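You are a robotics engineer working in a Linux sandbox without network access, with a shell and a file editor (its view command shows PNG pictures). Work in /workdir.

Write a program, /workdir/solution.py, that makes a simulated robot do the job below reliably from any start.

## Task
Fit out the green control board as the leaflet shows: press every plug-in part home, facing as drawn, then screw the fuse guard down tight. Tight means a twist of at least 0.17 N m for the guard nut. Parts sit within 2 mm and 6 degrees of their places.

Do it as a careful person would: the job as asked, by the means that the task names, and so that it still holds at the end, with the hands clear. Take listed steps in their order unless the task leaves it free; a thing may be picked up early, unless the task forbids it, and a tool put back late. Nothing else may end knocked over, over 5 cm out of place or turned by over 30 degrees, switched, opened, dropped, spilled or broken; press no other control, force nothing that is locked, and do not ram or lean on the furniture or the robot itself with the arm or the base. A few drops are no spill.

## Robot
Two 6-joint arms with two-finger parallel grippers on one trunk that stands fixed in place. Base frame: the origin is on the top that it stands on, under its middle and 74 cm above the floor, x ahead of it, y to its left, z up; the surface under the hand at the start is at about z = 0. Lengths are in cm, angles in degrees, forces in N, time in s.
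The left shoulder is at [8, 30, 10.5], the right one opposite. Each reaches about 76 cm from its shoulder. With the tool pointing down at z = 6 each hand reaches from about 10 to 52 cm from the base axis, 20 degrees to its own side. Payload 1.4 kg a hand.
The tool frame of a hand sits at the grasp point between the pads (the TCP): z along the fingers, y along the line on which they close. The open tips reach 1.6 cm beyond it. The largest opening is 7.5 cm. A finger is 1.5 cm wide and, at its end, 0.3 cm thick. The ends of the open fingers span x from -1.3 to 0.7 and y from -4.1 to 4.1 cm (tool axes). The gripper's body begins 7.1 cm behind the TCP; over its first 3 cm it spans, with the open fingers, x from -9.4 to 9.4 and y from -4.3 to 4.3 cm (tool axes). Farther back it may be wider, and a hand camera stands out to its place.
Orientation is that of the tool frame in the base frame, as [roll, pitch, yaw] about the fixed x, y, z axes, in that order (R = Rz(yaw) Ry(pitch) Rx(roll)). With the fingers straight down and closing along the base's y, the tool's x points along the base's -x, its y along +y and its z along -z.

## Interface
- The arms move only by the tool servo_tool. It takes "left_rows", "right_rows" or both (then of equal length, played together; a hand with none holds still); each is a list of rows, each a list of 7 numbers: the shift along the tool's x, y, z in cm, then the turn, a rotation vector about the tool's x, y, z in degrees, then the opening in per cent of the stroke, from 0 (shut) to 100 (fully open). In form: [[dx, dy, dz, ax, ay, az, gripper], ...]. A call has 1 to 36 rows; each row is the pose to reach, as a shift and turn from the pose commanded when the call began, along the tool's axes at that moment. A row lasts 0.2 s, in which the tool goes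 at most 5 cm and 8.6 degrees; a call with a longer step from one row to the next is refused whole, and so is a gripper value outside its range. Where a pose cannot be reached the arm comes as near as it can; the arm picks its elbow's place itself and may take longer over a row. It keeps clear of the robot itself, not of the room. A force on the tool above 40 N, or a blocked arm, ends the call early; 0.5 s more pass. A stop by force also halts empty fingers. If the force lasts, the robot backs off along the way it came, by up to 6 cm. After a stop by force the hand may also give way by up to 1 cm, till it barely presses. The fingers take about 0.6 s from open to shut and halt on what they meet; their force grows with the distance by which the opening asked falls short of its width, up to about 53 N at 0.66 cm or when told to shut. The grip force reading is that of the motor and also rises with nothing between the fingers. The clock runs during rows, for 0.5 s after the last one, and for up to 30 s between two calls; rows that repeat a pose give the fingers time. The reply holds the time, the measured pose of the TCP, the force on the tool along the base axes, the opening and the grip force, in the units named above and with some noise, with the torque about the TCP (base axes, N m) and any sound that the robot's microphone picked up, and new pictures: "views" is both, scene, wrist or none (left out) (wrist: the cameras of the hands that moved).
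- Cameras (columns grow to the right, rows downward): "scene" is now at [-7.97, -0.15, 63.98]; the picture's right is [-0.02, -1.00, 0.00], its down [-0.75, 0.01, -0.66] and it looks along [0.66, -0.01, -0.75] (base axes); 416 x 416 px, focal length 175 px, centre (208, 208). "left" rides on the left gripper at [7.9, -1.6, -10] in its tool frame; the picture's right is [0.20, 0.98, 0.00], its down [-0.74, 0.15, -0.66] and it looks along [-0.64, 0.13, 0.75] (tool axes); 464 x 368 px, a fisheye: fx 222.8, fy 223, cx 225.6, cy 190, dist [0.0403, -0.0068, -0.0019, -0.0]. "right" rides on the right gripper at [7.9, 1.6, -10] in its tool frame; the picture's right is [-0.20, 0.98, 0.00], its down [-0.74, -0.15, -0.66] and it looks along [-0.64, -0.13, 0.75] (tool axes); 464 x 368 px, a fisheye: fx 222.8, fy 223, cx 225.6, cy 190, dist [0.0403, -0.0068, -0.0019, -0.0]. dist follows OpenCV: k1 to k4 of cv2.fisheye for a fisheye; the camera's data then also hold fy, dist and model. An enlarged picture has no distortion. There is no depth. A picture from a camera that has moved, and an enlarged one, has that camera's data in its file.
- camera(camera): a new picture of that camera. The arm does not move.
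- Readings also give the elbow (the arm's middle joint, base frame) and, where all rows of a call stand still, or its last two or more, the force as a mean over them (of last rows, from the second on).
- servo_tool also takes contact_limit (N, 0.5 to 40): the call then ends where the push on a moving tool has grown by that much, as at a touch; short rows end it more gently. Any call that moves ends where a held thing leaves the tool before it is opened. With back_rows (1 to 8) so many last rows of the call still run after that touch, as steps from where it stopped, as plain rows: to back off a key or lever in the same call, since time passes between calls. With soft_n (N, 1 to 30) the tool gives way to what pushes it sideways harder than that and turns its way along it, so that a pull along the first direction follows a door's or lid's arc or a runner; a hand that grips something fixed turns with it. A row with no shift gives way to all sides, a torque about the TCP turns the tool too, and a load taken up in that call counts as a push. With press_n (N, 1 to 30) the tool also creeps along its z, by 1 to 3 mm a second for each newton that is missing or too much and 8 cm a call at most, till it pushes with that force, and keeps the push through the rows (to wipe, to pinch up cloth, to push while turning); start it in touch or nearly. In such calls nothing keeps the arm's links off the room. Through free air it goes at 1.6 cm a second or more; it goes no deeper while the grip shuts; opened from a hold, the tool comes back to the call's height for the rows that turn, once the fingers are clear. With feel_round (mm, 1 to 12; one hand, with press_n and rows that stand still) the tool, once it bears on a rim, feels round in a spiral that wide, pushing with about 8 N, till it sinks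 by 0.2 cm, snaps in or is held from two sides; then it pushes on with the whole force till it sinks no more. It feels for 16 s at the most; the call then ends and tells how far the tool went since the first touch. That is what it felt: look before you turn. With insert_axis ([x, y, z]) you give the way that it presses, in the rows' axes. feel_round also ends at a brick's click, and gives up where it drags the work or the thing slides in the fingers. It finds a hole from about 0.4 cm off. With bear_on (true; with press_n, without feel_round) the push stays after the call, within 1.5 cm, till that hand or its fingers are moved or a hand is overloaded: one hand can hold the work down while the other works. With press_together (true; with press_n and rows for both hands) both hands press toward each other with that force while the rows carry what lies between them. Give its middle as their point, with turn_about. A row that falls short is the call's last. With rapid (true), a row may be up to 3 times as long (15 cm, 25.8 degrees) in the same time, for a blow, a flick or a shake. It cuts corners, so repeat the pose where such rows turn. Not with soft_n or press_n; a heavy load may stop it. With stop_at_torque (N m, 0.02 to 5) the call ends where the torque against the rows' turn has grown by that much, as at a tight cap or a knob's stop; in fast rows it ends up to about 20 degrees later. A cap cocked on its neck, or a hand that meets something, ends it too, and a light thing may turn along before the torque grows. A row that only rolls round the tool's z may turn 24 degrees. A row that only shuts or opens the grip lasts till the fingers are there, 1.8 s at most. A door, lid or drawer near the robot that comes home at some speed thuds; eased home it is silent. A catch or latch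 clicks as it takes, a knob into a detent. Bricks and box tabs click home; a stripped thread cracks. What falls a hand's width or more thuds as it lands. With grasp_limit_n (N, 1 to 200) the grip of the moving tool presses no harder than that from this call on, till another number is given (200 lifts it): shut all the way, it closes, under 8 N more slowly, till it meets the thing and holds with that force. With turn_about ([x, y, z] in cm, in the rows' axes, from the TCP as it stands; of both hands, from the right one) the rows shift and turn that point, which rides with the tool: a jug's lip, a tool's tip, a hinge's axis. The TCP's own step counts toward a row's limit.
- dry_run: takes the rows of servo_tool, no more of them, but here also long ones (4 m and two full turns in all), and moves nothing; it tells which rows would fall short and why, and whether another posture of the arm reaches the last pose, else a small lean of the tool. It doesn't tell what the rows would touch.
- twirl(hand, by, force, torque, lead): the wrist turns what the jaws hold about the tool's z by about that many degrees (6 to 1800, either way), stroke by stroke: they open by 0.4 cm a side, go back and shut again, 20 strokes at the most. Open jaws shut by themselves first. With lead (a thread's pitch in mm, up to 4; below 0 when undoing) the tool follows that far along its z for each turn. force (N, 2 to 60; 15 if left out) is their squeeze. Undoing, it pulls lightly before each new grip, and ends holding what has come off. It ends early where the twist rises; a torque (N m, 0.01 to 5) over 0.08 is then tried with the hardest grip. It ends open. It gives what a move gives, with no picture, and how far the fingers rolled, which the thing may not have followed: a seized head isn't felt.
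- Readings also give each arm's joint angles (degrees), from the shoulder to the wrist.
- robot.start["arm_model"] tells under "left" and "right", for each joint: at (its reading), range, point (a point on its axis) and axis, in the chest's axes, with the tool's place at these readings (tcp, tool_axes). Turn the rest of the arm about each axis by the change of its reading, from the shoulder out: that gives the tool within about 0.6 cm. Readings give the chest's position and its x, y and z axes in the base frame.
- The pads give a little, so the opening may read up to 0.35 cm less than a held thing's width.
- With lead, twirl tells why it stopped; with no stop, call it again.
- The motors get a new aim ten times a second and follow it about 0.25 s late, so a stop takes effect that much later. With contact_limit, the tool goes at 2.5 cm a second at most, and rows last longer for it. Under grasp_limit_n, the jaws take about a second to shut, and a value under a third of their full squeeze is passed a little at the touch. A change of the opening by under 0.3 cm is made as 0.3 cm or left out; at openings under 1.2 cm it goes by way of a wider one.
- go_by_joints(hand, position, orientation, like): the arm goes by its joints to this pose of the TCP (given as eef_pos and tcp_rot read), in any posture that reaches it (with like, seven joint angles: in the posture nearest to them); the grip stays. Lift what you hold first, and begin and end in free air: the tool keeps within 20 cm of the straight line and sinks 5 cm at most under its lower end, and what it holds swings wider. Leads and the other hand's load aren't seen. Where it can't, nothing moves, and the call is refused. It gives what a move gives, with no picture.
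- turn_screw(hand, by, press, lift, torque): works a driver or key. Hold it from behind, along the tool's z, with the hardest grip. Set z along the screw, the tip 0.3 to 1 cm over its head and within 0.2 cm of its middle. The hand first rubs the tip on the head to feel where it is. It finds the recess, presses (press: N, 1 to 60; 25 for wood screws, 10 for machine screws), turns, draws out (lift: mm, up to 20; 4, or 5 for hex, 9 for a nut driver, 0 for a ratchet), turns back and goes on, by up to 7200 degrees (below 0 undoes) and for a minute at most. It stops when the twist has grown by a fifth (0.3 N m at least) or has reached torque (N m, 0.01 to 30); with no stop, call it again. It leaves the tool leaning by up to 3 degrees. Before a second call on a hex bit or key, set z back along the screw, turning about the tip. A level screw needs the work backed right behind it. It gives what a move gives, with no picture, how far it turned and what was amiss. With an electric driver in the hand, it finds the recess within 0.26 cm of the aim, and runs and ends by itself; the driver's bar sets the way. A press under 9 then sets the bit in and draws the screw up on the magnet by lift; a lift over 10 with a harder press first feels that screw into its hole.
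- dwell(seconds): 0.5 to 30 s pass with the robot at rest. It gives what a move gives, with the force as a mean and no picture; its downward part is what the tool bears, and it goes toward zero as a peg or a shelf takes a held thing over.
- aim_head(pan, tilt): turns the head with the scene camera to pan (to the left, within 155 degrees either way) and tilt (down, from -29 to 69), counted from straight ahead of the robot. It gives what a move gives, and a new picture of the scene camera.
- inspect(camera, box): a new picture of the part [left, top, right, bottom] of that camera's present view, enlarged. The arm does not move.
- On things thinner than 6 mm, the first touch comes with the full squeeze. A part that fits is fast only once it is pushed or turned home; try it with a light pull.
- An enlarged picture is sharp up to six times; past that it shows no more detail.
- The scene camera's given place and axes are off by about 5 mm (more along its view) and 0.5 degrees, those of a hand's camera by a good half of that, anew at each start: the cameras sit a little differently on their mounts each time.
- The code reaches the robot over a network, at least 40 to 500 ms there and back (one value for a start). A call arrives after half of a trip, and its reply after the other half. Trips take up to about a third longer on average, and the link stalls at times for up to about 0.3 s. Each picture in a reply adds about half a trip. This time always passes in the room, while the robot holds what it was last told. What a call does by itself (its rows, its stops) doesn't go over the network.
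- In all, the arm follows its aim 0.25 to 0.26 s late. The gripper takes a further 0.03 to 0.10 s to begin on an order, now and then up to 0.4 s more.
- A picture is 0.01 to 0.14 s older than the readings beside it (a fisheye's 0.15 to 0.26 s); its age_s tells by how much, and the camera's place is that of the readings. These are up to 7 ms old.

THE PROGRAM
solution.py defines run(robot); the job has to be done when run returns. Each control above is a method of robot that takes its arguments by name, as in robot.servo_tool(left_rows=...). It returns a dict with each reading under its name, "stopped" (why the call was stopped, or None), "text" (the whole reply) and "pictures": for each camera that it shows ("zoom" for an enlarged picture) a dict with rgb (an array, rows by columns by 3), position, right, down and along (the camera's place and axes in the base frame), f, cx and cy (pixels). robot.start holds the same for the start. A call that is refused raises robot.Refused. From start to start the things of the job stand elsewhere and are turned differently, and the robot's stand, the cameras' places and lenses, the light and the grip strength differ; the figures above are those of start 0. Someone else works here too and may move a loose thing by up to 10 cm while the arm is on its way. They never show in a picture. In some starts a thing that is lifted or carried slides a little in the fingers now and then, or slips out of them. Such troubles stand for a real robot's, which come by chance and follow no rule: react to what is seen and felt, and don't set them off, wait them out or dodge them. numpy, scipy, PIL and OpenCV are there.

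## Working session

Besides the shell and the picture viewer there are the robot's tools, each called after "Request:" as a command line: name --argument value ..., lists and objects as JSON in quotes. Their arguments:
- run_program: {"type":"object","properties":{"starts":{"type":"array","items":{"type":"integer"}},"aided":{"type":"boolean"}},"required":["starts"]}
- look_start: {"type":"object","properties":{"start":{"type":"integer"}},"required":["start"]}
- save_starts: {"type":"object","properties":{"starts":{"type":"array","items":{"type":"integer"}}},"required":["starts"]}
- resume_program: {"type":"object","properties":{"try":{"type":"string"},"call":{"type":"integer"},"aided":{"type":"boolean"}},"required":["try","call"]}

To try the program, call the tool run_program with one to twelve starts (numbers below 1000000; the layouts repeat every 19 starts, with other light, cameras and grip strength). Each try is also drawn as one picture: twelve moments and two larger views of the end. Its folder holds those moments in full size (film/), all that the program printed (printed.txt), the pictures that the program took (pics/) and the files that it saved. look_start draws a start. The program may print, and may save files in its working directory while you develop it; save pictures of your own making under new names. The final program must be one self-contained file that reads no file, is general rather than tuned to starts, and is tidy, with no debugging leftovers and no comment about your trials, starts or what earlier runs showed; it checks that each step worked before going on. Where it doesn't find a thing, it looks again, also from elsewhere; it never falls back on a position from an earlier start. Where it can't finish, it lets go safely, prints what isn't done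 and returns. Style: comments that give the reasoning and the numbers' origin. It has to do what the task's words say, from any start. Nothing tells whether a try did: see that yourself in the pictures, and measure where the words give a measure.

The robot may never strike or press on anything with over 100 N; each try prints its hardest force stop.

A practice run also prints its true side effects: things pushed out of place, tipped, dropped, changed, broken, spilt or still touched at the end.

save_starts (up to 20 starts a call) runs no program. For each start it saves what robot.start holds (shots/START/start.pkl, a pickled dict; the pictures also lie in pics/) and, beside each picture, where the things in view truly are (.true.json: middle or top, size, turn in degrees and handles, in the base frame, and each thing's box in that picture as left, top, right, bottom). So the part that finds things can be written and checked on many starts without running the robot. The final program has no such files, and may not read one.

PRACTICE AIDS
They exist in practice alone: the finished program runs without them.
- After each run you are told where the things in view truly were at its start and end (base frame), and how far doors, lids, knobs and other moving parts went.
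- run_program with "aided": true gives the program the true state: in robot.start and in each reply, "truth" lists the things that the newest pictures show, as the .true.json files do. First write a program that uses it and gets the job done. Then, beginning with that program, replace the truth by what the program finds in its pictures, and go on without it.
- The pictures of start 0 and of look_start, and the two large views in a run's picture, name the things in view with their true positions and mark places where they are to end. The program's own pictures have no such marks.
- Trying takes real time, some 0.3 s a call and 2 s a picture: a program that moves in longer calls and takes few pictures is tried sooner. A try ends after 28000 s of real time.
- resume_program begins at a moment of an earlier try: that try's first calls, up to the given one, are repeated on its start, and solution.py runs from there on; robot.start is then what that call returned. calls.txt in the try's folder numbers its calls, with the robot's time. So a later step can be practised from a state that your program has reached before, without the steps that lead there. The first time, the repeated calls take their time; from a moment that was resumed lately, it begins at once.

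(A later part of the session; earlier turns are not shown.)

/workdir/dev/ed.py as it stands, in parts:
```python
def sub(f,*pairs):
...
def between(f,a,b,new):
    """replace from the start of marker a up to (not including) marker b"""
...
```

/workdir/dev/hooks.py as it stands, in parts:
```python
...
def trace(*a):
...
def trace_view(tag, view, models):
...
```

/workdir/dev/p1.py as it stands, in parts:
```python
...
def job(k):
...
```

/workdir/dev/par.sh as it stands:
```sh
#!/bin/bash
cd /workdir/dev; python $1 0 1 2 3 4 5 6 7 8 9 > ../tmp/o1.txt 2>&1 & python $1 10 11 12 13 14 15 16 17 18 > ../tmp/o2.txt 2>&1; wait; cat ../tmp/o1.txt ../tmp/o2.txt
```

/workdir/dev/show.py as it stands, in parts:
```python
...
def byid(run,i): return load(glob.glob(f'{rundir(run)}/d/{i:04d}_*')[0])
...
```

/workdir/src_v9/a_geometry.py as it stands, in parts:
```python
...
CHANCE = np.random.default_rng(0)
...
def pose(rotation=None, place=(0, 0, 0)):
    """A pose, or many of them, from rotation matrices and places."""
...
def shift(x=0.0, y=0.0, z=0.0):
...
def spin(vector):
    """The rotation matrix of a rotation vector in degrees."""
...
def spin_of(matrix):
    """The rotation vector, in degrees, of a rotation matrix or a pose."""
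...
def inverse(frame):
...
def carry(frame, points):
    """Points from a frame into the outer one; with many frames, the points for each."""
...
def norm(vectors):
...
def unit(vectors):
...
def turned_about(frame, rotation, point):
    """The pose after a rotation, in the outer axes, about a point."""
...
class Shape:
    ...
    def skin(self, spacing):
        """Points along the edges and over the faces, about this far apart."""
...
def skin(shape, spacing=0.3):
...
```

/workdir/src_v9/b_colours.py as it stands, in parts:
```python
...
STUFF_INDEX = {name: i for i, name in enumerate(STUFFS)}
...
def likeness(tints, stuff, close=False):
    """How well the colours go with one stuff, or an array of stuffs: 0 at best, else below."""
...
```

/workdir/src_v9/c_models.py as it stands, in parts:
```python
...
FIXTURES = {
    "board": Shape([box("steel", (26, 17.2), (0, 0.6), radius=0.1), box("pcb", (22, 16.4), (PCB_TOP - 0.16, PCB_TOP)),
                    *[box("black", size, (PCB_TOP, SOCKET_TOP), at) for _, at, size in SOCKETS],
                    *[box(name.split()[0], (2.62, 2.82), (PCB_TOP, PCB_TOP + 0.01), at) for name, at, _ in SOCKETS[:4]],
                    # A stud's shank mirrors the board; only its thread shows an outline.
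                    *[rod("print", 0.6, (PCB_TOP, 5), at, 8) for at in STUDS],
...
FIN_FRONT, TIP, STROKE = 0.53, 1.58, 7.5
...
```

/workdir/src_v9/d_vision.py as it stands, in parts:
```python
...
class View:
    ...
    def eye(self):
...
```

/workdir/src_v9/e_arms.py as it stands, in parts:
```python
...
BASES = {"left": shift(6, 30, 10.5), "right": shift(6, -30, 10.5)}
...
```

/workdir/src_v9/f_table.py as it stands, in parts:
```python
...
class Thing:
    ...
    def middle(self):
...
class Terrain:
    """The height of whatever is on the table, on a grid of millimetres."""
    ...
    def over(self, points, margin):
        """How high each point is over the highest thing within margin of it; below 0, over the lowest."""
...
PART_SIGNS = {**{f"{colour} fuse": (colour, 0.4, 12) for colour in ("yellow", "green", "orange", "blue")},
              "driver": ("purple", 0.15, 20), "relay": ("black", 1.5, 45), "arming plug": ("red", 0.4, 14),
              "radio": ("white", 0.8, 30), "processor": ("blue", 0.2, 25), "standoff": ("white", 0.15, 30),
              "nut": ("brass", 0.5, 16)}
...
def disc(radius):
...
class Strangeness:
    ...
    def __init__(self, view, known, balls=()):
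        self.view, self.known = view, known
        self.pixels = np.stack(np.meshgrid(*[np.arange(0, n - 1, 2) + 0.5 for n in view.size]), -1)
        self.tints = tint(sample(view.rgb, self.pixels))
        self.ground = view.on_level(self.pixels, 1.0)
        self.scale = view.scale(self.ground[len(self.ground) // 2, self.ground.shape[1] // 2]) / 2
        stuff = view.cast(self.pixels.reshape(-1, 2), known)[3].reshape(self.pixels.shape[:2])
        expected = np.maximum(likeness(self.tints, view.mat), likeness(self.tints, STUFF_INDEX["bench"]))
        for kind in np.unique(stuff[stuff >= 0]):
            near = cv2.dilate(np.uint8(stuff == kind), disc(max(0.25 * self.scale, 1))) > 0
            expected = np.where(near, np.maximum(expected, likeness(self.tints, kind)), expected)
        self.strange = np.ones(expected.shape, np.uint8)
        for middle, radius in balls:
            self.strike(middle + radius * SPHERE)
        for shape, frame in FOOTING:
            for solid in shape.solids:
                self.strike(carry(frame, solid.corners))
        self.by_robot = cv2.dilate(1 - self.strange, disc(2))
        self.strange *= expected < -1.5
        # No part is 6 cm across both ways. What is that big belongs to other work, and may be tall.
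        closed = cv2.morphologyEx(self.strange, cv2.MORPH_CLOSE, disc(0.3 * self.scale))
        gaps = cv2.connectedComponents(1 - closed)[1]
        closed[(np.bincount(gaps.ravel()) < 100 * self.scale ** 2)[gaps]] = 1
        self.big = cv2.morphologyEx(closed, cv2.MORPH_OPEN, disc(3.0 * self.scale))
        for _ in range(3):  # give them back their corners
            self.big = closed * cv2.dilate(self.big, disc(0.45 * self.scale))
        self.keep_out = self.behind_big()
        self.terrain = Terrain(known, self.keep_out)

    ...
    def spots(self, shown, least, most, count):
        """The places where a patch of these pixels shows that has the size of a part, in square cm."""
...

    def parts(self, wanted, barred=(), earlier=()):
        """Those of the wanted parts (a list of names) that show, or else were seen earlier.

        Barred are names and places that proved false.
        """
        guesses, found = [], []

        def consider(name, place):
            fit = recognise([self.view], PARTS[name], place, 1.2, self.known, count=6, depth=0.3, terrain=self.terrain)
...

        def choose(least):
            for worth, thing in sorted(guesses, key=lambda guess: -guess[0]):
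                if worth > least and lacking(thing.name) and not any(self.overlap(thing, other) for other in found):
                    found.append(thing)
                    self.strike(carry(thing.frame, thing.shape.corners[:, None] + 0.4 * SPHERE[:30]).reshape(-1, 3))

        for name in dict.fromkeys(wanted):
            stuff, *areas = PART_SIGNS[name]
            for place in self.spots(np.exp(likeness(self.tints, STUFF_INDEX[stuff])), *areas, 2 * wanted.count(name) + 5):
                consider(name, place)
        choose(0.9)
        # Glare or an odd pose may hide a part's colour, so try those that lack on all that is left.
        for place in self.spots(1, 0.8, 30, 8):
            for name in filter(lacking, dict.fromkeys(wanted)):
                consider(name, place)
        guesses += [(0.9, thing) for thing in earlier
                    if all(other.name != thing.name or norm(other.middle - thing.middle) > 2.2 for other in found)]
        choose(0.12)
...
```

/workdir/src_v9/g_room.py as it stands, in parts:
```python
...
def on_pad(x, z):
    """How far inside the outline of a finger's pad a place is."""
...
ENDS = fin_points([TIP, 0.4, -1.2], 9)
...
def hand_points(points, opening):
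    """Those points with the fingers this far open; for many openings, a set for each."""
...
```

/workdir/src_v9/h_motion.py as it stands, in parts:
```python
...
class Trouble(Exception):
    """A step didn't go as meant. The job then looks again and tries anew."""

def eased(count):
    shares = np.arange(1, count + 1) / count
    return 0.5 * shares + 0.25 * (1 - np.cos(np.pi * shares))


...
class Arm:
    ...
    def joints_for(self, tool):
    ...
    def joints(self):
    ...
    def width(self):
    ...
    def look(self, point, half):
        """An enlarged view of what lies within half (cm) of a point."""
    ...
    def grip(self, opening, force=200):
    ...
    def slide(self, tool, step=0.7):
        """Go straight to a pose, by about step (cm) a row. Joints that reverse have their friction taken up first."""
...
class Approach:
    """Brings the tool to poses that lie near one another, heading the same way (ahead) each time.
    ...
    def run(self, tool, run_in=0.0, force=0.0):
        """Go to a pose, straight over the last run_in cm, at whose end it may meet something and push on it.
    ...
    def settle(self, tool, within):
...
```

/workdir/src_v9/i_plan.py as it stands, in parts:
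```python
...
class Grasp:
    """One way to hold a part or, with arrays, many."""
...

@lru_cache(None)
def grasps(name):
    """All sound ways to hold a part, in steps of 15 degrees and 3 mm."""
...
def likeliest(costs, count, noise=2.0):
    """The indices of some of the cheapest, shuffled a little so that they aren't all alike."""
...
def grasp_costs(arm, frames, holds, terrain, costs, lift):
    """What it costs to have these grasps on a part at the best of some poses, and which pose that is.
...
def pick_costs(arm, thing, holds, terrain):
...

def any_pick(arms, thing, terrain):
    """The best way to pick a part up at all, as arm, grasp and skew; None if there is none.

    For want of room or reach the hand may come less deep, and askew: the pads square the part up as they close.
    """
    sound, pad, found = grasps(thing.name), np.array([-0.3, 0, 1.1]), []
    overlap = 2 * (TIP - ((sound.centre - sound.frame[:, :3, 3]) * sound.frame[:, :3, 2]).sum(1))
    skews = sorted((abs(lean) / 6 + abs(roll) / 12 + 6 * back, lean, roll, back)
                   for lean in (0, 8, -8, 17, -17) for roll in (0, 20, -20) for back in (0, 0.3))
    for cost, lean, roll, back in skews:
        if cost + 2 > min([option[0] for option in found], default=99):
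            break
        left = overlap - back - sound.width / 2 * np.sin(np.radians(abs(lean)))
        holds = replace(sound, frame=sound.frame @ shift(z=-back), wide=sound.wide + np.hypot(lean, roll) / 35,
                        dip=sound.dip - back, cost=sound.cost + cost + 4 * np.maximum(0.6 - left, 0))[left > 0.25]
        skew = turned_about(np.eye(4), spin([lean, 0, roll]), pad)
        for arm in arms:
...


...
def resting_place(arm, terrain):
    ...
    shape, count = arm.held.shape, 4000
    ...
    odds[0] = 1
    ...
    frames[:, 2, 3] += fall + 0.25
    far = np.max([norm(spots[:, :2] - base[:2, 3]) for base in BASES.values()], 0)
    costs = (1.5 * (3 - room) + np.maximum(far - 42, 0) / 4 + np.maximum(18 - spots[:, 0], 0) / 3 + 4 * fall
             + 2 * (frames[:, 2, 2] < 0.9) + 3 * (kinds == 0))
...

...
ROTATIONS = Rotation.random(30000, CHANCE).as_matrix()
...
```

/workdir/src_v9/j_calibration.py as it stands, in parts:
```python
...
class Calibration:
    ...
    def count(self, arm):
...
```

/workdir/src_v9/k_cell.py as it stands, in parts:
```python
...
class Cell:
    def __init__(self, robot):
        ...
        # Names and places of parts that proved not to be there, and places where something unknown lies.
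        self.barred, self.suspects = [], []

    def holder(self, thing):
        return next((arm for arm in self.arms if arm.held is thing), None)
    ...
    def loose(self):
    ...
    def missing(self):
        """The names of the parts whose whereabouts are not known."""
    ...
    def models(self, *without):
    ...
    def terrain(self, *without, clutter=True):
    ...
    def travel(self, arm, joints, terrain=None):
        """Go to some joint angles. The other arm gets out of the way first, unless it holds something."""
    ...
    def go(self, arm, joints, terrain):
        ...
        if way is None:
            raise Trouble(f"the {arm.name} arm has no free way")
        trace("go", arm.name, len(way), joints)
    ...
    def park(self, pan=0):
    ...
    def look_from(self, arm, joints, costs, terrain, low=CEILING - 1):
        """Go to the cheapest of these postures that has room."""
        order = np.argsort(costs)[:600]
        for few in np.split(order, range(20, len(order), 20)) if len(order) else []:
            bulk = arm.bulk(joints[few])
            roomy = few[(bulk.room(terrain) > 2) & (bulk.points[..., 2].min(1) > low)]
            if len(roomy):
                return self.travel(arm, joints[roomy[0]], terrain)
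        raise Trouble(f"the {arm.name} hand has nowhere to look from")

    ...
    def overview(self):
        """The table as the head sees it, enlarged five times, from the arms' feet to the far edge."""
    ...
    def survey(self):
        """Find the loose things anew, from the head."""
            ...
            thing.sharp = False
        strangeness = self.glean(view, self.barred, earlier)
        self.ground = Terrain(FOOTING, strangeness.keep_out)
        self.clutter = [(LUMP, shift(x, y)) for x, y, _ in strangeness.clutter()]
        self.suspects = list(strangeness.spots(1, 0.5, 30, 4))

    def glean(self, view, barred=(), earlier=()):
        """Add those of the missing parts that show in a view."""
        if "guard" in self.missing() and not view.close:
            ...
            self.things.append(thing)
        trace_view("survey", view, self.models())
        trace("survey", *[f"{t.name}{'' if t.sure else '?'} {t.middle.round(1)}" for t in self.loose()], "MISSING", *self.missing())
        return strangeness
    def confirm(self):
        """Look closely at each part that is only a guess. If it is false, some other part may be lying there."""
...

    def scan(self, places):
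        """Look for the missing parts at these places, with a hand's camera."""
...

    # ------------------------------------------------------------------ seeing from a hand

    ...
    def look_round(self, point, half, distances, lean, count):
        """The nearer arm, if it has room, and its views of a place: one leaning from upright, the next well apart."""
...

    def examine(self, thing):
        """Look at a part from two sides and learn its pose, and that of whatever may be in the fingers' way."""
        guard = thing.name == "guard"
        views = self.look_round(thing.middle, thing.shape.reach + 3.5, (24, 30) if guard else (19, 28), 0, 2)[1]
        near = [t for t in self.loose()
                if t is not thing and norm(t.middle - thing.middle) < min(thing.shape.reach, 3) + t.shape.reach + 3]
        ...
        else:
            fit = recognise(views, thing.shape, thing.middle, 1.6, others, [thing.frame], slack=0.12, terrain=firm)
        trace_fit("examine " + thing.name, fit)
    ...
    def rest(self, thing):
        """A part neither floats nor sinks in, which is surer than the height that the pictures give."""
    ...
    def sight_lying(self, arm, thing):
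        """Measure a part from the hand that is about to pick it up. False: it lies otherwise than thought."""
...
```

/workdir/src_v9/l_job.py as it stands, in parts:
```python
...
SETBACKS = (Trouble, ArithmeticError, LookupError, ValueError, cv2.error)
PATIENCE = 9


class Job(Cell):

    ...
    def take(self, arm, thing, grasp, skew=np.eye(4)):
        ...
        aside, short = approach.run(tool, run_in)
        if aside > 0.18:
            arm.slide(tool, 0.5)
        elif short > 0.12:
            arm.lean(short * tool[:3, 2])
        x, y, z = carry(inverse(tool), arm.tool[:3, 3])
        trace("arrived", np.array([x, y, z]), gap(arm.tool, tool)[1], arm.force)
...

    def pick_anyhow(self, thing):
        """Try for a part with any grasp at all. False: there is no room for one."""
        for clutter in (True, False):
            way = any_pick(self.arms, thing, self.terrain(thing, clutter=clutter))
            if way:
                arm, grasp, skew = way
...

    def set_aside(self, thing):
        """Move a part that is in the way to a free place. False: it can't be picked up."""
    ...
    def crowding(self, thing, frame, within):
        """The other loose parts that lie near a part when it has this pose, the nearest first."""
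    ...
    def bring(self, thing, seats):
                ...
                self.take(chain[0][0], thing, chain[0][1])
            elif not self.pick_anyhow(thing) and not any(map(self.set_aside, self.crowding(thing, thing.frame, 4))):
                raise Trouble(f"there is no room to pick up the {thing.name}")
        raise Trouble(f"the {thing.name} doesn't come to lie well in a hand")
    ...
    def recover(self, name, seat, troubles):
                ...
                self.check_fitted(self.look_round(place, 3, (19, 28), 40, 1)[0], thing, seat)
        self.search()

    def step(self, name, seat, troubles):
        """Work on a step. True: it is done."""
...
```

```bash
cd /workdir/dev; cat > /tmp/e.py <<'E'
from ed import *
between('i_plan.py','def any_pick(','@lru_cache(None)\ndef resting_poses','''def any_pick(arms, thing, terrain, most):
    """The best way to pick a part up at all, as arm, grasp and skew; None if each costs more than most.

    For want of room or reach the hand may come less deep, and askew: the pads square the part up as they close.
    """
    sound, pad, found = grasps(thing.name), np.array([-0.3, 0, 1.1]), []
    points = carry(inverse(sound.frame), skin(thing.shape))
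    flats = [np.abs(side * points[..., 1] - sound.width[:, None] / 2) < 0.08 for side in (1, -1)]
    skews = sorted((abs(lean) / 6 + abs(roll) / 12 + 6 * back, lean, roll, back)
                   for lean in (0, 8, -8, 17, -17) for roll in (0, 20, -20) for back in (0, 0.3))
    for cost, lean, roll, back in skews:
        if cost > min([option[0] - 2 for option in found], default=most):
            break
        skew = turned_about(np.eye(4), spin([lean, 0, roll]), pad)
        # Both pads still have to meet their flats, or the part is flipped away.
        x, _, z = np.moveaxis((points + back * Z - skew[:3, 3]) @ skew[:3, :3], -1, 0)
        bite = np.min([np.where(flat, on_pad(x, z), 0).max(1) for flat in flats], 0)
        holds = replace(sound, frame=sound.frame @ shift(z=-back), wide=sound.wide + np.hypot(lean, roll) / 35,
                        dip=sound.dip - back, cost=sound.cost + cost + 8 * np.maximum(0.45 - bite, 0))[bite > 0.2]
        for arm in arms:
            costs = pick_costs(arm, thing, replace(holds, frame=holds.frame @ skew), terrain)
            found += [(costs[i], arm, holds[i], skew) for i in likeliest(costs, 1, 0.5) if costs[i] < most]
    trace("any pick", thing.name, most, min([option[0] for option in found], default=np.inf))
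    return min(found, key=lambda option: option[0])[1:] if found else None


def awkwardness(places):
    """By how many cm places lie too far from both arms, or too near the robot, for a hand to come from any side."""
    reach = np.min([norm(places[..., :2] - base[:2, 3]) for base in BASES.values()], 0)
    return np.maximum(reach - 44, 0) + np.maximum(20 - reach, 0) + np.maximum(18 - norm(places[..., :2]), 0)


def any_nudge(arms, thing, terrain):
    """The best way to push a part 4 cm with shut fingers, to where it is easier to pick up; None if there is none.

    Gives the arm, the tool's pose behind the part and the shift that it is to make.
    """
    points = carry(thing.frame, skin(thing.shape))
    floor, ways = points[:, 2].min(), np.array([spin(a * Z) @ X for a in range(0, 360, 15)])
    # It may neither run into anything nor fall off what it lies on.
    gaps = terrain.over(points + np.multiply.outer([0, 1.5, 3, 4, 5.5], ways)[:, :, None], 0.1).min(-1)
    free = (gaps[1] > min(gaps[0, 0], 0) - 0.25) & (np.abs(gaps[2:]) < 0.3).all(0)
    shifts = np.vstack([4 * ways, 0 * Z])
    room = sum(terrain.over(points + shifts[:, None], margin).min(1) > -0.3 for margin in (0.5, 1.2, 2.5))
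    badness = awkwardness(thing.middle + shifts) - 1.5 * room
    gains = np.where(free, badness[-1] - badness[:-1], 0)
    if gains.max() < 1:
        return None
    turns = ROTATIONS[ROTATIONS[:, 2, 2] < -0.55]
    picks, behind = CHANCE.choice(np.flatnonzero(gains >= 1), len(turns)), CHANCE.uniform(0.4, 2.2, len(turns))
    rear = ((thing.middle - points) @ ways.T).max(0)[picks]
    tools = pose(turns, thing.middle - (rear + behind)[:, None] * ways[picks]) @ shift(z=-TIP)
    tools[:, 2, 3] += floor + 0.2 - carry(tools, hand_points(ENDS, 0))[..., 2].min(1)
    pushes, shut = (behind + 3.5)[:, None] * ways[picks], np.zeros(len(tools))
    holds, found = Grasp(tools, tools[:, :3, 3], shut, shut, shut, behind + 1 / turns[:, 2, 2] ** 2 - gains[picks]), []
    for arm in arms:
        costs = holds.cost
        for share, ground in ((0, Terrain([thing.model], terrain)), (0.5, terrain), (1, terrain)):
            moved = replace(holds, frame=pose(None, share * pushes) @ tools)
            costs = grasp_costs(arm, np.eye(4)[None], moved, ground, costs[None], 3)[0]
        found += [(costs[i], arm, tools[i], pushes[i]) for i in likeliest(costs, 1, 0.5)]
    return min(found, key=lambda option: option[0])[1:] if found else None


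''')
sub('i_plan.py',('''    far = np.max([norm(spots[:, :2] - base[:2, 3]) for base in BASES.values()], 0)
''','''    far = np.max([norm(spots[:, :2] - base[:2, 3]) for base in BASES.values()], 0)
'''))
sub('l_job.py',('''        if aside > 0.18:
            arm.slide(tool, 0.5)
        elif short > 0.12:
            arm.lean(short * tool[:3, 2])
''','''        if aside < 0.18 and short > 0.12:
            arm.lean(short * tool[:3, 2])
        for within in (0.18, 0.33):
            if norm(carry(inverse(tool), arm.tool[:3, 3])[:2]) > within:
                arm.slide(tool, 0.5)
'''),
('''    def pick_anyhow(self, thing):
        """Try for a part with any grasp at all. False: there is no room for one."""
        for clutter in (True, False):
            way = any_pick(self.arms, thing, self.terrain(thing, clutter=clutter))
''','''    def pick_anyhow(self, thing, most=np.inf):
        """Try for a part with any grasp that costs no more than most. False: there is no room for one."""
        for clutter in (True, False):
            way = any_pick(self.arms, thing, self.terrain(thing, clutter=clutter), most)
'''),
('''    def set_aside(self, thing):''','''    def nudge(self, thing):
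        """Push a part toward where it can be picked up, as one draws a coin nearer. False: there is no way to."""
        way = any_nudge(self.arms, thing, self.terrain(thing, clutter=False))
        if not way:
            return False
        (arm, tool, push), middle = way, thing.middle
        trace("nudge", thing.name, arm.name, middle, tool[:3, 3], tool[:3, 2], push)
        arm.opening = 1.5
        arm.failures.append(tool)
        self.travel(arm, arm.joints_for(shift(z=3) @ tool))
        if self.sight_lying(arm, thing):
            tool = shift(*thing.middle - middle) @ tool
            arm.grip(0, 10)
            approach = Approach(arm, tool, -Z)
            approach.settle(shift(z=1.8) @ tool, 0.3)
            approach.run(tool, 1.8)
            arm.slide(shift(*push) @ tool, 0.5)
            trace("nudged", arm.tool[:3, 3] - tool[:3, 3] - push, arm.force)
            arm.slide(shift(*0.85 * push) @ tool)
            arm.slide(shift(z=3) @ arm.tool, 1.0)
            thing.frame = shift(*3 * unit(push)) @ thing.frame
        self.examine(thing, 3.2)
        arm.failures.pop()
        return True

    def set_aside(self, thing):'''),
('''            elif not self.pick_anyhow(thing) and not any(map(self.set_aside, self.crowding(thing, thing.frame, 4))):
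''','''            elif not (self.pick_anyhow(thing, POOR) or self.nudge(thing) or self.pick_anyhow(thing)
                      or any(map(self.set_aside, self.crowding(thing, thing.frame, 4)))):
'''),
('''PATIENCE = 9
''','''PATIENCE = 9
# The cost of a grasp that is less sure to work than a nudge and a better grasp.
POOR = 7.0
'''),
('''        self.search()

    def step(''','''        self.search(name)

    def step('''),
)
sub('k_cell.py',('''    def examine(self, thing):
        """Look at a part from two sides and learn its pose, and that of whatever may be in the fingers' way."""
        guard = thing.name == "guard"
        views = self.look_round(thing.middle, thing.shape.reach + 3.5, (24, 30) if guard else (19, 28), 0, 2)[1]
''','''    def examine(self, thing, doubt=1.6):
        """Look from two sides at a part that is within doubt of its place. Learn its pose, and its neighbours'."""
        guard = thing.name == "guard"
        views = self.look_round(thing.middle, thing.shape.reach + doubt + 1.9, (24, 30) if guard else (19, 28), 0, 2)[1]
'''),('thing.middle, 1.6, others, [thing.frame], slack','thing.middle, doubt, others, [thing.frame], slack'),
('''        order = np.argsort(costs)[:600]
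        for few in np.split(order, range(20, len(order), 20)) if len(order) else []:
''','''        order, tries = np.argsort(costs)[:600], 0
        for few in np.split(order, range(20, len(order), 20)) if len(order) else []:
'''),
('''            if len(roomy):
                return self.travel(arm, joints[roomy[0]], terrain)
''','''            if len(roomy) and tries < 3:
                tries += 1
                with suppress(NoWay):
                    return self.travel(arm, joints[roomy[0]], terrain)
'''),
('''raise Trouble(f"the {arm.name} arm has no free way")''','''raise NoWay(f"the {arm.name} arm has no free way")'''),
('''        strangeness = self.glean(view, self.barred, earlier)
''','''        self.suspects = []
        strangeness = self.glean(view, self.barred, earlier)
'''),
('''        self.suspects = list(strangeness.spots(1, 0.5, 30, 4))
''','''        self.suspects += strangeness.spots(1, 0.5, 30, 4)
'''),
('''        """Add those of the missing parts that show in a view."""''','''        """Add those of the missing parts that show in a view. A mere patch of a part's colour is worth a closer look."""'''),
('''        trace_view("survey", view, self.models())
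''','''        self.suspects[:0] = [place for name in set(self.missing()) - {"guard"} for place in strangeness.coloured(name, 1)]
        trace_view("survey", view, self.models())
'''),
)
between('k_cell.py','    def scan(self, places):','    # ------------------------------------------------------------------ seeing from a hand','''    def scan(self, lacking, scanned):
        """Look at each suspect place once, with a hand's camera, for as long as a part is lacking."""
        self.confirm()
        while self.suspects and lacking() and len(scanned) < 36:
            place = self.suspects.pop(0)
            if all(norm(place - other) > 3 for other in scanned):
                scanned.append(place)
                trace("scan", place)
                with suppress(Trouble):
                    self.glean(self.look_round(place, 8, (20, 30), 20, 1)[1][0])
                self.confirm()

    def search(self, name=None):
        """Find the loose parts anew, and at least all that have a name.

        What the head doesn't make out is sought from closer by, and behind the arms.
        """
        def lacking():
            return name in self.missing() if name else self.missing()

        scanned = []
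        self.survey()
        self.scan(lacking, scanned)
        for pan in (40, -40):
            if lacking():
                self.park(pan)
                self.glean(self.overview(), self.barred)
                self.scan(lacking, scanned)
        self.suspects += [carry(thing.frame, (x, y, 1.5)) for thing in self.things if thing.name in FIXTURES
                          for x in (-6, 6) for y in (-5, 5)]
        self.suspects += [np.array([x, side * y, 1.0]) for side in (1, -1) for x, y in ((16, 24), (17, 37), (7, 45))]
        self.scan(lacking, scanned)

''')
sub('h_motion.py',('''def eased(count):''','''class NoWay(Trouble):
    """An arm can't get to where it should."""


def eased(count):'''))
sub('f_table.py',('''        self.by_robot = cv2.dilate(1 - self.strange, disc(2))
''','''        # The robot is black and white, so what has colour there only lies beside it.
        self.strange[(self.tints[1] > 0.6) & (self.tints[2] > 0.4)] = 1
        self.by_robot = cv2.dilate(1 - self.strange, disc(2))
'''),
('''    def parts(self, wanted, barred=(), earlier=()):''','''    def coloured(self, name, count):
        """The places that have a part's telling colour."""
        stuff, *areas = PART_SIGNS[name]
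        return self.spots(np.exp(likeness(self.tints, STUFF_INDEX[stuff])), *areas, count)

    def parts(self, wanted, barred=(), earlier=()):'''),
('''            stuff, *areas = PART_SIGNS[name]
            for place in self.spots(np.exp(likeness(self.tints, STUFF_INDEX[stuff])), *areas, 2 * wanted.count(name) + 5):
''','''            for place in self.coloured(name, 2 * wanted.count(name) + 5):
'''))
E
PYTHONPATH=.:$PYTHONPATH python /tmp/e.py; cat > p5.py <<'E'
from p1 import *
import time,eng
from show import byid
def test(J,t):
    t0=time.time(); T=J.terrain(t)
    s=min(pick_costs(a,t,grasps(t.name),T).min() for a in J.arms)
    log=[]; eng.__dict__['trace']=any_pick.__globals__['trace']=lambda *a:log.append(a)
    f=any_pick(J.arms,t,T,99); t1=time.time(); n=any_nudge(J.arms,t,T)
    print(t.name,t.middle.round(1),'sound %.1f any %.1f'%(s,log[-1][-1]),f and spin_of(f[2]).round(),'%.0fs'%(t1-t0),'| nudge',n and (n[0].name,(n[1][:3,3]-t.middle).round(1),n[1][:3,2].round(2),n[2].round(1)),'%.0fs'%(time.time()-t1),flush=True)
if __name__=='__main__':
    J=job(10)
    for t in J.things:
        if 'fuse' in t.name: test(J,t)
    J=job(16); t=[t for t in J.things if t.name=='blue fuse'][0]
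    for i in (121,128,135):
        t.frame=byid('027_start130',i)['frame']; J.rest(t); test(J,t)
E
python p5.py
```

```text
yellow fuse [60.6 44.   0.8] sound inf any 6.3 [8. 0. 0.] 2s | nudge ('left', array([2.5, 0.9, 1. ]), array([ 0.57, -0.01, -0.82]), array([-5.2, -1.4,  0. ])) 0s
green fuse [56.2 55.3  0.9] sound inf any 3.4 [8. 0. 0.] 1s | nudge ('left', array([1.5, 0.2, 0.8]), array([ 0.42,  0.25, -0.87]), array([-4.1, -1.1,  0. ])) 0s
orange fuse [36.1 59.1  1.4] sound 3.8 any 3.1 [8. 0. 0.] 1s | nudge ('left', array([ 2.7, -0.2,  0.4]), array([ 0.03,  0.11, -0.99]), array([-4.6,  0. ,  0. ])) 0s
blue fuse [ 5.8 -6.9  0.5] sound inf any 7.7 [0. 0. 0.] 4s | nudge ('right', array([1.4, 2.4, 1.3]), array([-0.47,  0.1 , -0.88]), array([-1.1, -4.3,  0. ])) 0s
blue fuse [ 6.1 -5.3  0.5] sound inf any inf None 4s | nudge ('left', array([-2.2, -0.8,  1.2]), array([-0.51,  0.  , -0.86]), array([4.5, 1.2, 0. ])) 0s
blue fuse [ 5.3 -4.1  0.5] sound inf any inf None 4s | nudge ('right', array([1.5, 2.2, 1.2]), array([-0.48,  0.34, -0.81]), array([-1.2, -4.5,  0. ])) 0s
```

```bash
cd /workdir/dev; cat > p6.py <<'E'
from p5 import *
for k in map(int,sys.argv[1:]):
    J=job(k)
    for t in J.loose():
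        T=J.terrain(t)
        if min(pick_costs(a,t,grasps(t.name),T).min() for a in J.arms)>6:
            print(k,end=' '); test(J,t)
E
./par.sh p6.py | sed 's/array//g' | cut -c1-200
```

```text
1 processor [13.3 24.   1.2] sound inf any 11.7 [-8.  0. 20.] 6s | nudge ('right', ([-1.9, -4.6,  0.6]), ([-0.17,  0.5 , -0.85]), ([2.8, 4.8, 0. ])) 0s
2 arming plug [ 15.4 -24.7   0.8] sound inf any 8.0 [8. 0. 0.] 5s | nudge ('right', ([ 1.3, -2.9,  1.1]), ([-0.42,  0.21, -0.89]), ([-1.2,  4.4,  0. ])) 0s
3 driver [51.4 15.6  1.4] sound inf any 3.5 [-8.  0.  0.] 1s | nudge ('left', ([ 0. , -2.9,  0.4]), ([ 0.5 , -0.04, -0.87]), ([-1.3,  4.8,  0. ])) 0s
7 relay [15.8 25.2  1.7] sound inf any 3.4 [-8.  0.  0.] 2s | nudge ('left', ([1.3, 2.4, 0.2]), ([-0.39,  0.04, -0.92]), ([-1.1, -4.1,  0. ])) 0s
7 driver [25.3 19.8  1.4] sound inf any inf None 5s | nudge None 0s
8 driver [16.4 23.7  1.4] sound inf any 3.2 [ 0.  0. 20.] 1s | nudge ('left', ([1.2, 3. , 0.5]), ([-0.31, -0.19, -0.93]), ([-1.2, -4.5,  0. ])) 0s
9 nut [ 19.6 -31.3   1.3] sound inf any 9.9 [ 0.  0. 20.] 9s | nudge ('right', ([ 0.2, -2.4,  0.6]), ([-0.1 ,  0.08, -0.99]), ([0. , 4.4, 0. ])) 0s
10 yellow fuse [60.6 44.   0.8] sound inf any 6.3 [8. 0. 0.] 2s | nudge ('left', ([2.5, 0.9, 1. ]), ([ 0.57, -0.01, -0.82]), ([-5.2, -1.4,  0. ])) 0s
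10 green fuse [56.2 55.3  0.9] sound inf any 3.4 [8. 0. 0.] 1s | nudge ('left', ([ 1.9, -0.3,  0.9]), ([ 0.47,  0.16, -0.87]), ([-4.5,  0. ,  0. ])) 0s
12 green fuse [  9.8 -12.2   1. ] sound inf any 3.0 [-8.  0.  0.] 0s | nudge ('right', ([-2.7, -0. ,  0.9]), ([-0.22,  0.03, -0.97]), ([4.7, 0. , 0. ])) 1s
12 orange fuse [ 22.6 -31.6   1.5] sound inf any 6.7 [ -8.   0. -20.] 3s | nudge None 0s
13 driver [18.1 23.   1.6] sound inf any 3.6 [-8.  0.  0.] 1s | nudge ('left', ([0. , 2.9, 0.2]), ([-0.02,  0.35, -0.94]), ([-0. , -5.7,  0. ])) 0s
14 processor [23.1 18.6  2.4] sound 6.2 any 4.7 [8. 0. 0.] 1s | nudge None 0s
15 relay [15.8 27.9  1.7] sound inf any 4.5 [  0.   0. -20.] 3s | nudge ('right', ([-2.3, -3.4,  0.1]), ([-0.02,  0.62, -0.78]), ([3.7, 3.7, 0. ])) 0s
15 arming plug [ 33.9 -20.9   2.5] sound 7.6 any 4.4 [  0.   0. -20.] 1s | nudge None 0s
17 arming plug [18.3 33.6  0.7] sound 6.2 any 4.6 [  0.   0. -20.] 1s | nudge ('left', ([ 0.5, -2.9,  1.2]), ([-0.34,  0.09, -0.94]), ([0. , 4.5, 0. ])) 0s
17 driver [25.6 40.2  0.2] sound inf any 5.3 [ 0.  0. 20.] 2s | nudge None 0s
17 driver [24.9 37.4  2.5] sound inf any 3.4 [-8.  0.  0.] 1s | nudge None 0s
18 orange fuse [59.8 29.8  0.5] sound inf any 5.6 [8. 0. 0.] 2s | nudge ('left', ([ 2. , -0.7,  1.2]), ([ 0.5 , -0.03, -0.87]), ([-4.5,  1.2,  0. ])) 0s
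```

```bash
cd /workdir; grep -a 'END real' runs/027*/log.txt; nproc; cd dev; python build.py 4500; python lint.py | tail -5
```

```text
runs/027_start124/log.txt: 918 c497 END real 1000.38 cpu 161.43
runs/027_start125/log.txt:2270 c1055 END real 2679.49 cpu 116.59
runs/027_start127/log.txt:2193 c1071 END real 2712.55 cpu 106.97
runs/027_start130/log.txt:1142 c541 END real 1380.10 cpu 202.82
2
3039 lines
unused: []
unused methods/attrs: []
unknown attrs: ['environ', 'equations', 'write', 'flush', 'makedirs', 'start', 'Refused', 'time', 'sleep', 'dump_traceback', '_exit', 'process_time', 'catch_warnings', 'simplefilter', 'Thread', 'format_exc', 'format_exception']
unused local trace_off {'off'}
long lines [2036, 2234, 2367, 2393, 2787, 2991, 2993, 2995, 3001, 3002, 3004, 3018, 3021, 3036]
```

Request:
run_program --starts '[168,162,159,161]'

```text
start 168: the program ran to its end; ended at 820 s after 412 calls; force stops 0; side effects: none; picture: runs/028_start168/film.png
truly, at the start (base frame, cm): white standoff middle [25.4, -62.1, 1.7], turned -111.0 degrees; white standoff middle [45.8, -33.4, 1.7], turned -151.0 degrees; fuse guard middle [36.6, -50.4, 2.3], turned -90.0 degrees; yellow fuse middle [45.5, -24.0, 0.5], turned -156.0 degrees; green fuse middle [33.1, -0.4, 1.7], turned 89.0 degrees; orange fuse middle [54.4, 15.5, 0.5], turned -145.0 degrees; blue fuse middle [5.5, -7.1, 0.5], turned -29.0 degrees; driver module middle [45.1, -20.9, 1.4], turned 101.0 degrees; driver module middle [30.8, -6.8, 2.1], turned 134.0 degrees; driver module middle [20.2, 13.1, 1.4], turned 37.0 degrees; cube relay middle [21.8, -2.9, 1.7], turned 28.0 degrees; cube relay middle [43.7, -16.4, 1.7], turned -89.0 degrees; processor module middle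 [53.5, 6.3, 1.1], turned 47.0 degrees; radio module middle [18.4, -19.3, 1.1], turned 123.0 degrees; arming plug middle [21.6, -9.1, 0.7], turned 133.0 degrees; guard nut middle [46.6, -38.0, 0.8], turned 128.0 degrees
truly, at the end (base frame, cm): white standoff middle [25.4, -62.1, 1.7], turned -111.0 degrees; fuse guard middle [36.6, -50.4, 2.3], turned -90.0 degrees; green fuse middle [33.1, -0.4, 1.7], turned 89.0 degrees; orange fuse middle [54.4, 15.5, 0.5], turned -145.0 degrees; blue fuse middle [5.5, -7.1, 0.5], turned -29.0 degrees; driver module middle [30.8, -6.8, 2.1], turned 134.0 degrees; driver module middle [20.2, 13.1, 1.4], turned 37.0 degrees; cube relay middle [21.8, -2.9, 1.7], turned 28.0 degrees; cube relay middle [43.7, -16.4, 1.7], turned -89.0 degrees; processor module middle [53.5, 6.3, 1.1], turned 47.0 degrees; radio module middle [18.4, -19.3, 1.1], turned 123.0 degrees; arming plug middle [21.6, -9.1, 0.7], turned 133.0 degrees; guard nut middle [46.6, -38.0, 0.8], turned 128.0 degrees; guard nut middle [21.6, -49.1, 0.8], turned -34.0 degrees
Trouble with the green fuse: there is no green fuse where one seemed to be
Trouble with the green fuse: there is no room to pick up the green fuse
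Trouble with the green fuse: there is no room to pick up the green fuse
Trouble with the green fuse: there is no room to pick up the green fuse
Trouble with the green fuse: there is no room to pick up the green fuse
Trouble with the green fuse: there is no room to pick up the green fuse
Trouble with the green fuse: there is no room to pick up the green fuse
Trouble with the green fuse: there is no room to pick up the green fuse
Trouble with the green fuse: there is no room to pick up the green fuse
Not done: green fuse, orange fuse, blue fuse, driver, driver, driver, relay, relay, arming plug, radio, processor, standoff, standoff, guard, nut, nut

start 162: the program ran to its end; ended at 2587 s after 1350 calls; force stops 0; side effects: none; picture: runs/028_start162/film.png
truly, at the start (base frame, cm): white standoff middle [24.0, -18.9, 1.7], turned 150.0 degrees; white standoff middle [34.8, -9.7, 2.8], turned -119.0 degrees; fuse guard middle [38.8, -12.8, 2.3], turned -104.0 degrees; yellow fuse middle [60.3, 44.1, 0.5], turned 42.0 degrees; green fuse middle [55.9, 55.5, 0.5], turned 10.0 degrees; orange fuse middle [35.4, 59.8, 0.5], turned 87.0 degrees; blue fuse middle [10.0, 46.0, 0.5], turned 63.0 degrees; driver module middle [18.4, 32.9, 1.4], turned -169.0 degrees; driver module middle [37.0, 28.2, 2.1], turned 74.0 degrees; driver module middle [28.7, 15.9, 2.4], turned 101.0 degrees; cube relay middle [40.0, 55.3, 1.4], turned 146.0 degrees; cube relay middle [48.8, 46.5, 1.7], turned 115.0 degrees; processor module middle [50.8, 23.6, 1.1], turned -93.0 degrees; radio module middle [25.5, 42.1, 2.2], turned 39.0 degrees; arming plug middle [50.3, 40.6, 0.7], turned 117.0 degrees; guard nut middle [49.4, 11.6, 0.8], turned 172.0 degrees
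truly, at the end (base frame, cm): white standoff middle [36.7, 7.6, 3.1], turned 94.0 degrees; fuse guard middle [36.7, 16.4, 5.0], turned -90.0 degrees; green fuse middle [36.7, 18.2, 3.0], turned 90.0 degrees; orange fuse middle [36.7, 14.7, 3.1], turned 90.0 degrees; blue fuse middle [36.7, 11.0, 3.1], turned -90.0 degrees; driver module middle [31.5, 21.0, 2.9], turned -89.0 degrees; driver module middle [31.5, 16.9, 3.0], turned -90.0 degrees; driver module middle [31.5, 25.3, 3.0], turned -89.0 degrees; cube relay middle [31.5, 7.7, 3.3], turned -90.0 degrees; cube relay middle [31.5, 12.4, 3.3], turned -90.0 degrees; processor module middle [26.3, 23.1, 2.7], turned -90.0 degrees; radio module middle [26.3, 15.6, 3.5], turned -90.0 degrees; arming plug middle [26.3, 8.9, 3.4], turned -90.0 degrees; guard nut middle [36.7, 25.2, 5.9], turned -176.0 degrees; guard nut middle [36.7, 7.7, 5.9], turned -131.0 degrees
Trouble with the blue fuse: the left arm stopped: stopped in row 4 (left hand): the held thing left the tool; the commanded pose is now the measured one
Trouble with the blue fuse: the fingers don't get round the blue fuse
Trouble with the driver: the fingers don't get round the driver
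Trouble with the driver: the fingers don't get round the driver
Trouble with the relay: the left arm stopped: stopped in row 5 (left hand): the held thing left the tool; the commanded pose is now the measured one
Trouble with the relay: the right arm has gone astray
Trouble with the nut: the right arm has gone astray
All parts are fitted, and the nuts are tight.

start 159: the program ran to its end; ended at 1099 s after 621 calls; force stops 0; side effects: none; picture: runs/028_start159/film.png
truly, at the start (base frame, cm): white standoff middle [24.8, -33.8, 1.7], turned 103.0 degrees; white standoff middle [13.8, -20.5, 1.7], turned -61.0 degrees; fuse guard middle [36.5, -18.5, 2.3], turned -89.0 degrees; yellow fuse middle [23.9, 10.6, 2.1], turned 0.0 degrees; green fuse middle [20.8, 17.3, 1.9], turned 179.0 degrees; orange fuse middle [43.3, 28.8, 1.6], turned 5.0 degrees; blue fuse middle [31.6, 19.5, 1.1], turned 100.0 degrees; driver module middle [45.8, 22.1, 1.4], turned 83.0 degrees; driver module middle [26.2, 20.5, 1.4], turned -81.0 degrees; driver module middle [37.7, 10.8, 1.0], turned -164.0 degrees; cube relay middle [16.7, 25.9, 1.7], turned 54.0 degrees; processor module middle [36.3, 48.8, 1.1], turned -24.0 degrees; radio module middle [26.9, 45.1, 1.1], turned 173.0 degrees; arming plug middle [37.8, 6.7, 0.7], turned 54.0 degrees; guard nut middle [39.0, 0.5, 1.1], turned 85.0 degrees; guard nut middle [25.9, -8.5, 1.9], turned 63.0 degrees
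truly, at the end (base frame, cm): fuse guard middle [36.5, -18.5, 2.3], turned -89.0 degrees; orange fuse middle [31.7, 4.6, 3.1], turned -90.0 degrees; blue fuse middle [31.7, 1.0, 3.0], turned 90.0 degrees; driver module middle [26.5, 11.1, 2.9], turned -90.0 degrees; driver module middle [26.5, 15.3, 3.0], turned -90.0 degrees; driver module middle [26.5, 6.8, 3.0], turned -91.0 degrees; cube relay middle [26.5, 2.4, 3.3], turned -90.0 degrees; cube relay middle [15.2, 36.6, 1.7], turned 62.0 degrees; processor module middle [36.3, 48.8, 1.1], turned -24.0 degrees; radio module middle [26.9, 45.1, 1.1], turned 173.0 degrees; arming plug middle [37.8, 6.7, 0.7], turned 54.0 degrees; guard nut middle [39.0, 0.5, 1.1], turned 85.0 degrees; guard nut middle [25.9, -8.5, 1.9], turned 63.0 degrees
Trouble with the relay: neither hand has anywhere to look from
Trouble with the relay: neither hand has anywhere to look from
Trouble with the relay: neither hand has anywhere to look from
Trouble with the relay: neither hand has anywhere to look from
Trouble with the relay: neither hand has anywhere to look from
Trouble with the relay: neither hand has anywhere to look from
Trouble with the relay: neither hand has anywhere to look from
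Trouble with the relay: neither hand has anywhere to look from
Trouble with the relay: neither hand has anywhere to look from
Not done: relay, arming plug, radio, processor, standoff, standoff, guard, nut, nut

start 161: the program ran to its end; ended at 2262 s after 1080 calls; force stops 1, the hardest at 40 N; side effects: none; picture: runs/028_start161/film.png
truly, at the start (base frame, cm): white standoff middle [42.2, -35.2, 1.7], turned 122.0 degrees; white standoff middle [34.5, -45.6, 1.7], turned -112.0 degrees; fuse guard middle [32.3, -31.7, 2.3], turned -101.0 degrees; yellow fuse middle [47.2, 6.8, 0.5], turned -25.0 degrees; green fuse middle [44.6, 11.2, 0.5], turned 177.0 degrees; orange fuse middle [30.8, 18.7, 1.6], turned -35.0 degrees; blue fuse middle [28.3, 22.4, 1.6], turned -31.0 degrees; driver module middle [50.6, 29.0, 1.4], turned 71.0 degrees; driver module middle [24.9, 11.8, 1.4], turned 76.0 degrees; driver module middle [36.7, 34.3, 1.4], turned -8.0 degrees; cube relay middle [29.3, 10.8, 1.6], turned 98.0 degrees; cube relay middle [45.3, -4.0, 1.7], turned -10.0 degrees; processor module middle [19.1, 22.2, 1.1], turned -45.0 degrees; radio module middle [17.7, 9.1, 1.1], turned 6.0 degrees; arming plug middle [48.5, 31.9, 1.3], turned -19.0 degrees; guard nut middle [40.8, -17.4, 0.8], turned 15.0 degrees
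truly, at the end (base frame, cm): fuse guard middle [36.7, -3.5, 5.0], turned -90.0 degrees; yellow fuse middle [36.7, 1.9, 3.1], turned 90.0 degrees; green fuse middle [36.7, -1.7, 3.0], turned -90.0 degrees; orange fuse middle [36.7, -5.3, 3.1], turned -90.0 degrees; blue fuse middle [36.7, -8.9, 3.0], turned -90.0 degrees; driver module middle [31.5, 1.0, 2.9], turned -91.0 degrees; driver module middle [31.5, 5.3, 3.0], turned -90.0 degrees; driver module middle [31.5, -3.2, 2.9], turned -89.0 degrees; cube relay middle [31.5, -12.3, 3.3], turned -90.0 degrees; cube relay middle [31.5, -7.5, 3.3], turned -91.0 degrees; processor module middle [26.3, 3.1, 2.7], turned -91.0 degrees; radio module middle [26.3, -4.4, 3.6], turned -89.0 degrees; arming plug middle [26.3, -11.1, 3.4], turned -91.0 degrees; guard nut middle [11.7, -33.9, 0.8], turned 123.0 degrees
Trouble with the orange fuse: the right arm has no free way
Trouble with the driver: the right arm stopped: stopped in row 7 (right hand): the force on the tool passed its limit at 40 N (the readings are from after the stop); the commanded pose is now the measured one
Trouble with the driver: the left arm has gone astray
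Trouble with the nut: there is no room to pick up the nut
Trouble with the nut: there is no room to pick up the nut
Trouble with the nut: there is no room to pick up the nut
Trouble with the nut: there is no room to pick up the nut
Trouble with the nut: there is no room to pick up the nut
Trouble with the nut: there is no room to pick up the nut
Trouble with the nut: the right arm stopped: stopped in row 1 (right hand): the held thing left the tool; the commanded pose is now the measured one
Trouble with the nut: there is no nut where one seemed to be
Trouble with the nut: the right arm stopped: right hand out of reach, approached as far as the arm can
Not done: nut
```

```bash
cd /workdir; X=' go |plan|scan' ./F 028_start168 190 480 | cut -c1-130 | head -70
```

```text
 194 offered [-0.31 -0.15 -0.18] 2
 194 #46 follow yellow fuse sup 0.60 merit 2.01
 194 sighted [0.18 3.07]
 198 run left 0.0 aside 0.14 short -0.10 ang 0.22
 198 offered [-0.22 -0.11 -0.2 ] 2
 198 #49 follow yellow fuse sup 0.57 merit 1.44
 198 sighted [0.01 0.92]
 202 run left 2.5 aside 0.24 short 0.05 ang 0.31
 204 arrived [-0.08 -0.04 0.04] 0.27 [-0.5 1.5 -0.5]
 205 shut 0.79 0.90
 208 far 0.46 0.01 0.44 -0.07
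 208 again 0.46 0.01 0.46 0.18
 208 #50 follow yellow fuse sup 0.46 merit 0.01
 208 in hand [-0.17 -0.03 -0.02] [0.36 0.08 0.21]
 208 chain 4.32 left w 0.9 dip 1.6 z [-0. -0. 1.] right w 2.9 dip 1.3 z [ 0. 0. -1.]
 217 far 0.44 -0.23 0.44 -0.25
 217 again 0.44 -0.23 0.43 -0.21
 217 #51 follow yellow fuse sup 0.44 merit -0.23
 217 in hand [ 0.01 -0. -0.01] [ 0.02 0.26 -0.15]
 221 offered [-0.13 0.2 0.26] 2
 221 #54 follow yellow fuse sup 0.68 merit 1.21
 221 sighted [0.07 1.37]
 225 run right 0.0 aside 0.21 short -0.08 ang 0.25
 225 offered [0. 0.05 0.22] 2
 225 #57 follow yellow fuse sup 0.60 merit 0.96
 225 sighted [0.11 0.95]
 229 run right 2.2 aside 0.36 short 0.07 ang 1.04
 232 arrived [ 0.1 -0.11 0.01] 0.26 [0.2 0.3 1. ]
 233 shut 2.81 2.90
 236 #58 follow yellow fuse sup 0.70 merit 0.67
 236 in hand [-0.16 0.01 -0.02] [ 1.69 -0.66 -0.04]
 236 chain 0.23 right w 2.9 dip 1.3 z [-0. 0. -1.]
 250 run right 0.0 aside 0.07 short 0.01 ang 0.12
 250 far 0.42 -0.12 0.48 -0.13
 250 again 0.42 -0.12 0.37 1.00
 250 #59 follow yellow fuse sup 0.42 merit -0.12
 250 in hand [ 0.03 -0.03 -0.04] [-0.13 -0.34 0.36]
 250 #60 seat sup 0.84
 250 board off [0.22 0.23 0.06] [-0.16 -0.41 0.09]
 253 run right 0.0 aside 0.10 short -0.04 ang 0.09
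 256 run right 0.8 aside 0.11 short 0.17 ang 0.39
 256 tap [0.02 0.11 0.69] [ 0.06 0.1 -0.37] F [ 0.2 -0.1 4.6]
 259 run right 0.8 aside 0.06 short 0.12 ang 0.23
 259 tap [-0.03 0.06 0.64] [ 0.16 0.01 -0.16] F [ 0.9 -1.3 5.2]
 276 KEY the right tool went since the first touch [0.0, 0.0, -0.14]
 276 feel None ] | right joints allow a turn about the tool's z of: [190.0, -50.0] | the right tool went since the first
 277 felt [-0.04 -0.01 0.57] [ 0.08 -1.12 -0.9 ] F [-0.8 0.3 1.6]
 279 press [-0.06 0.14 0.2 ] [ 0.33 -0.91 -0.79] F [ 0.7 -0.1 16. ]
 280 KEY heard snap
 280 press [-0.2 0.11 -0.43] [ 0.14 -0.41 -0.83] F [ 0.3 -1. 25.6]
 285 STEP green fuse 0
 292 #61 examine green fuse sup 0.42 merit 2.89
 292 TROUBLE there is no green fuse where one seemed to be
 292 STEP green fuse 1
 299 survey guard [ 36.7 -50.4 2.3] radio [ 18.4 -19.2 1.3] relay [ 43.8 -16.5 1.6] blue fuse [ 5.6 -6.9 1.2] nut
 317 survey guard [ 36.7 -50.4 2.3] radio [ 18.4 -19.2 1.3] relay [ 43.8 -16.5 1.6] blue fuse [ 5.6 -6.9 1.2] nut
 325 #66 examine green fuse sup 0.41 merit 2.98
 334 survey guard [ 36.7 -50.4 2.3] radio [ 18.4 -19.2 1.3] relay [ 43.8 -16.5 1.6] blue fuse [ 5.6 -6.9 1.2] nut
 344 survey guard [ 36.7 -50.4 2.3] radio [ 18.4 -19.2 1.3] relay [ 43.8 -16.5 1.6] blue fuse [ 5.6 -6.9 1.2] nut
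 352 survey guard [ 36.7 -50.4 2.3] radio [ 18.4 -19.2 1.3] relay [ 43.8 -16.5 1.6] blue fuse [ 5.6 -6.9 1.2] nut
 359 #72 examine green fuse sup 0.60 merit -0.00
 362 survey guard [ 36.7 -50.4 2.3] radio [ 18.4 -19.2 1.3] relay [ 43.8 -16.5 1.6] blue fuse [ 5.6 -6.9 1.2] nut
 369 #74 examine green fuse sup 0.33 merit 0.37
 372 survey guard [ 36.7 -50.4 2.3] radio [ 18.4 -19.2 1.3] relay [ 43.8 -16.5 1.6] blue fuse [ 5.6 -6.9 1.2] nut
 379 #76 examine green fuse sup 0.15 merit -3.34
 383 survey guard [ 36.7 -50.4 2.3] radio [ 18.4 -19.2 1.3] relay [ 43.8 -16.5 1.6] blue fuse [ 5.6 -6.9 1.2] nut
 391 #78 examine green fuse sup 0.38 merit 2.61
 395 survey guard [ 36.7 -50.4 2.3] radio [ 18.4 -19.2 1.3] relay [ 43.8 -16.5 1.6] blue fuse [ 5.6 -6.9 1.2] nut
 399 survey guard [ 36.7 -50.4 2.3] radio [ 18.4 -19.2 1.3] relay [ 43.8 -16.5 1.6] blue fuse [ 5.6 -6.9 1.2] nut
 402 survey guard [ 36.7 -50.4 2.3] radio [ 18.4 -19.2 1.3] relay [ 43.8 -16.5 1.6] blue fuse [ 5.6 -6.9 1.2] nut
```

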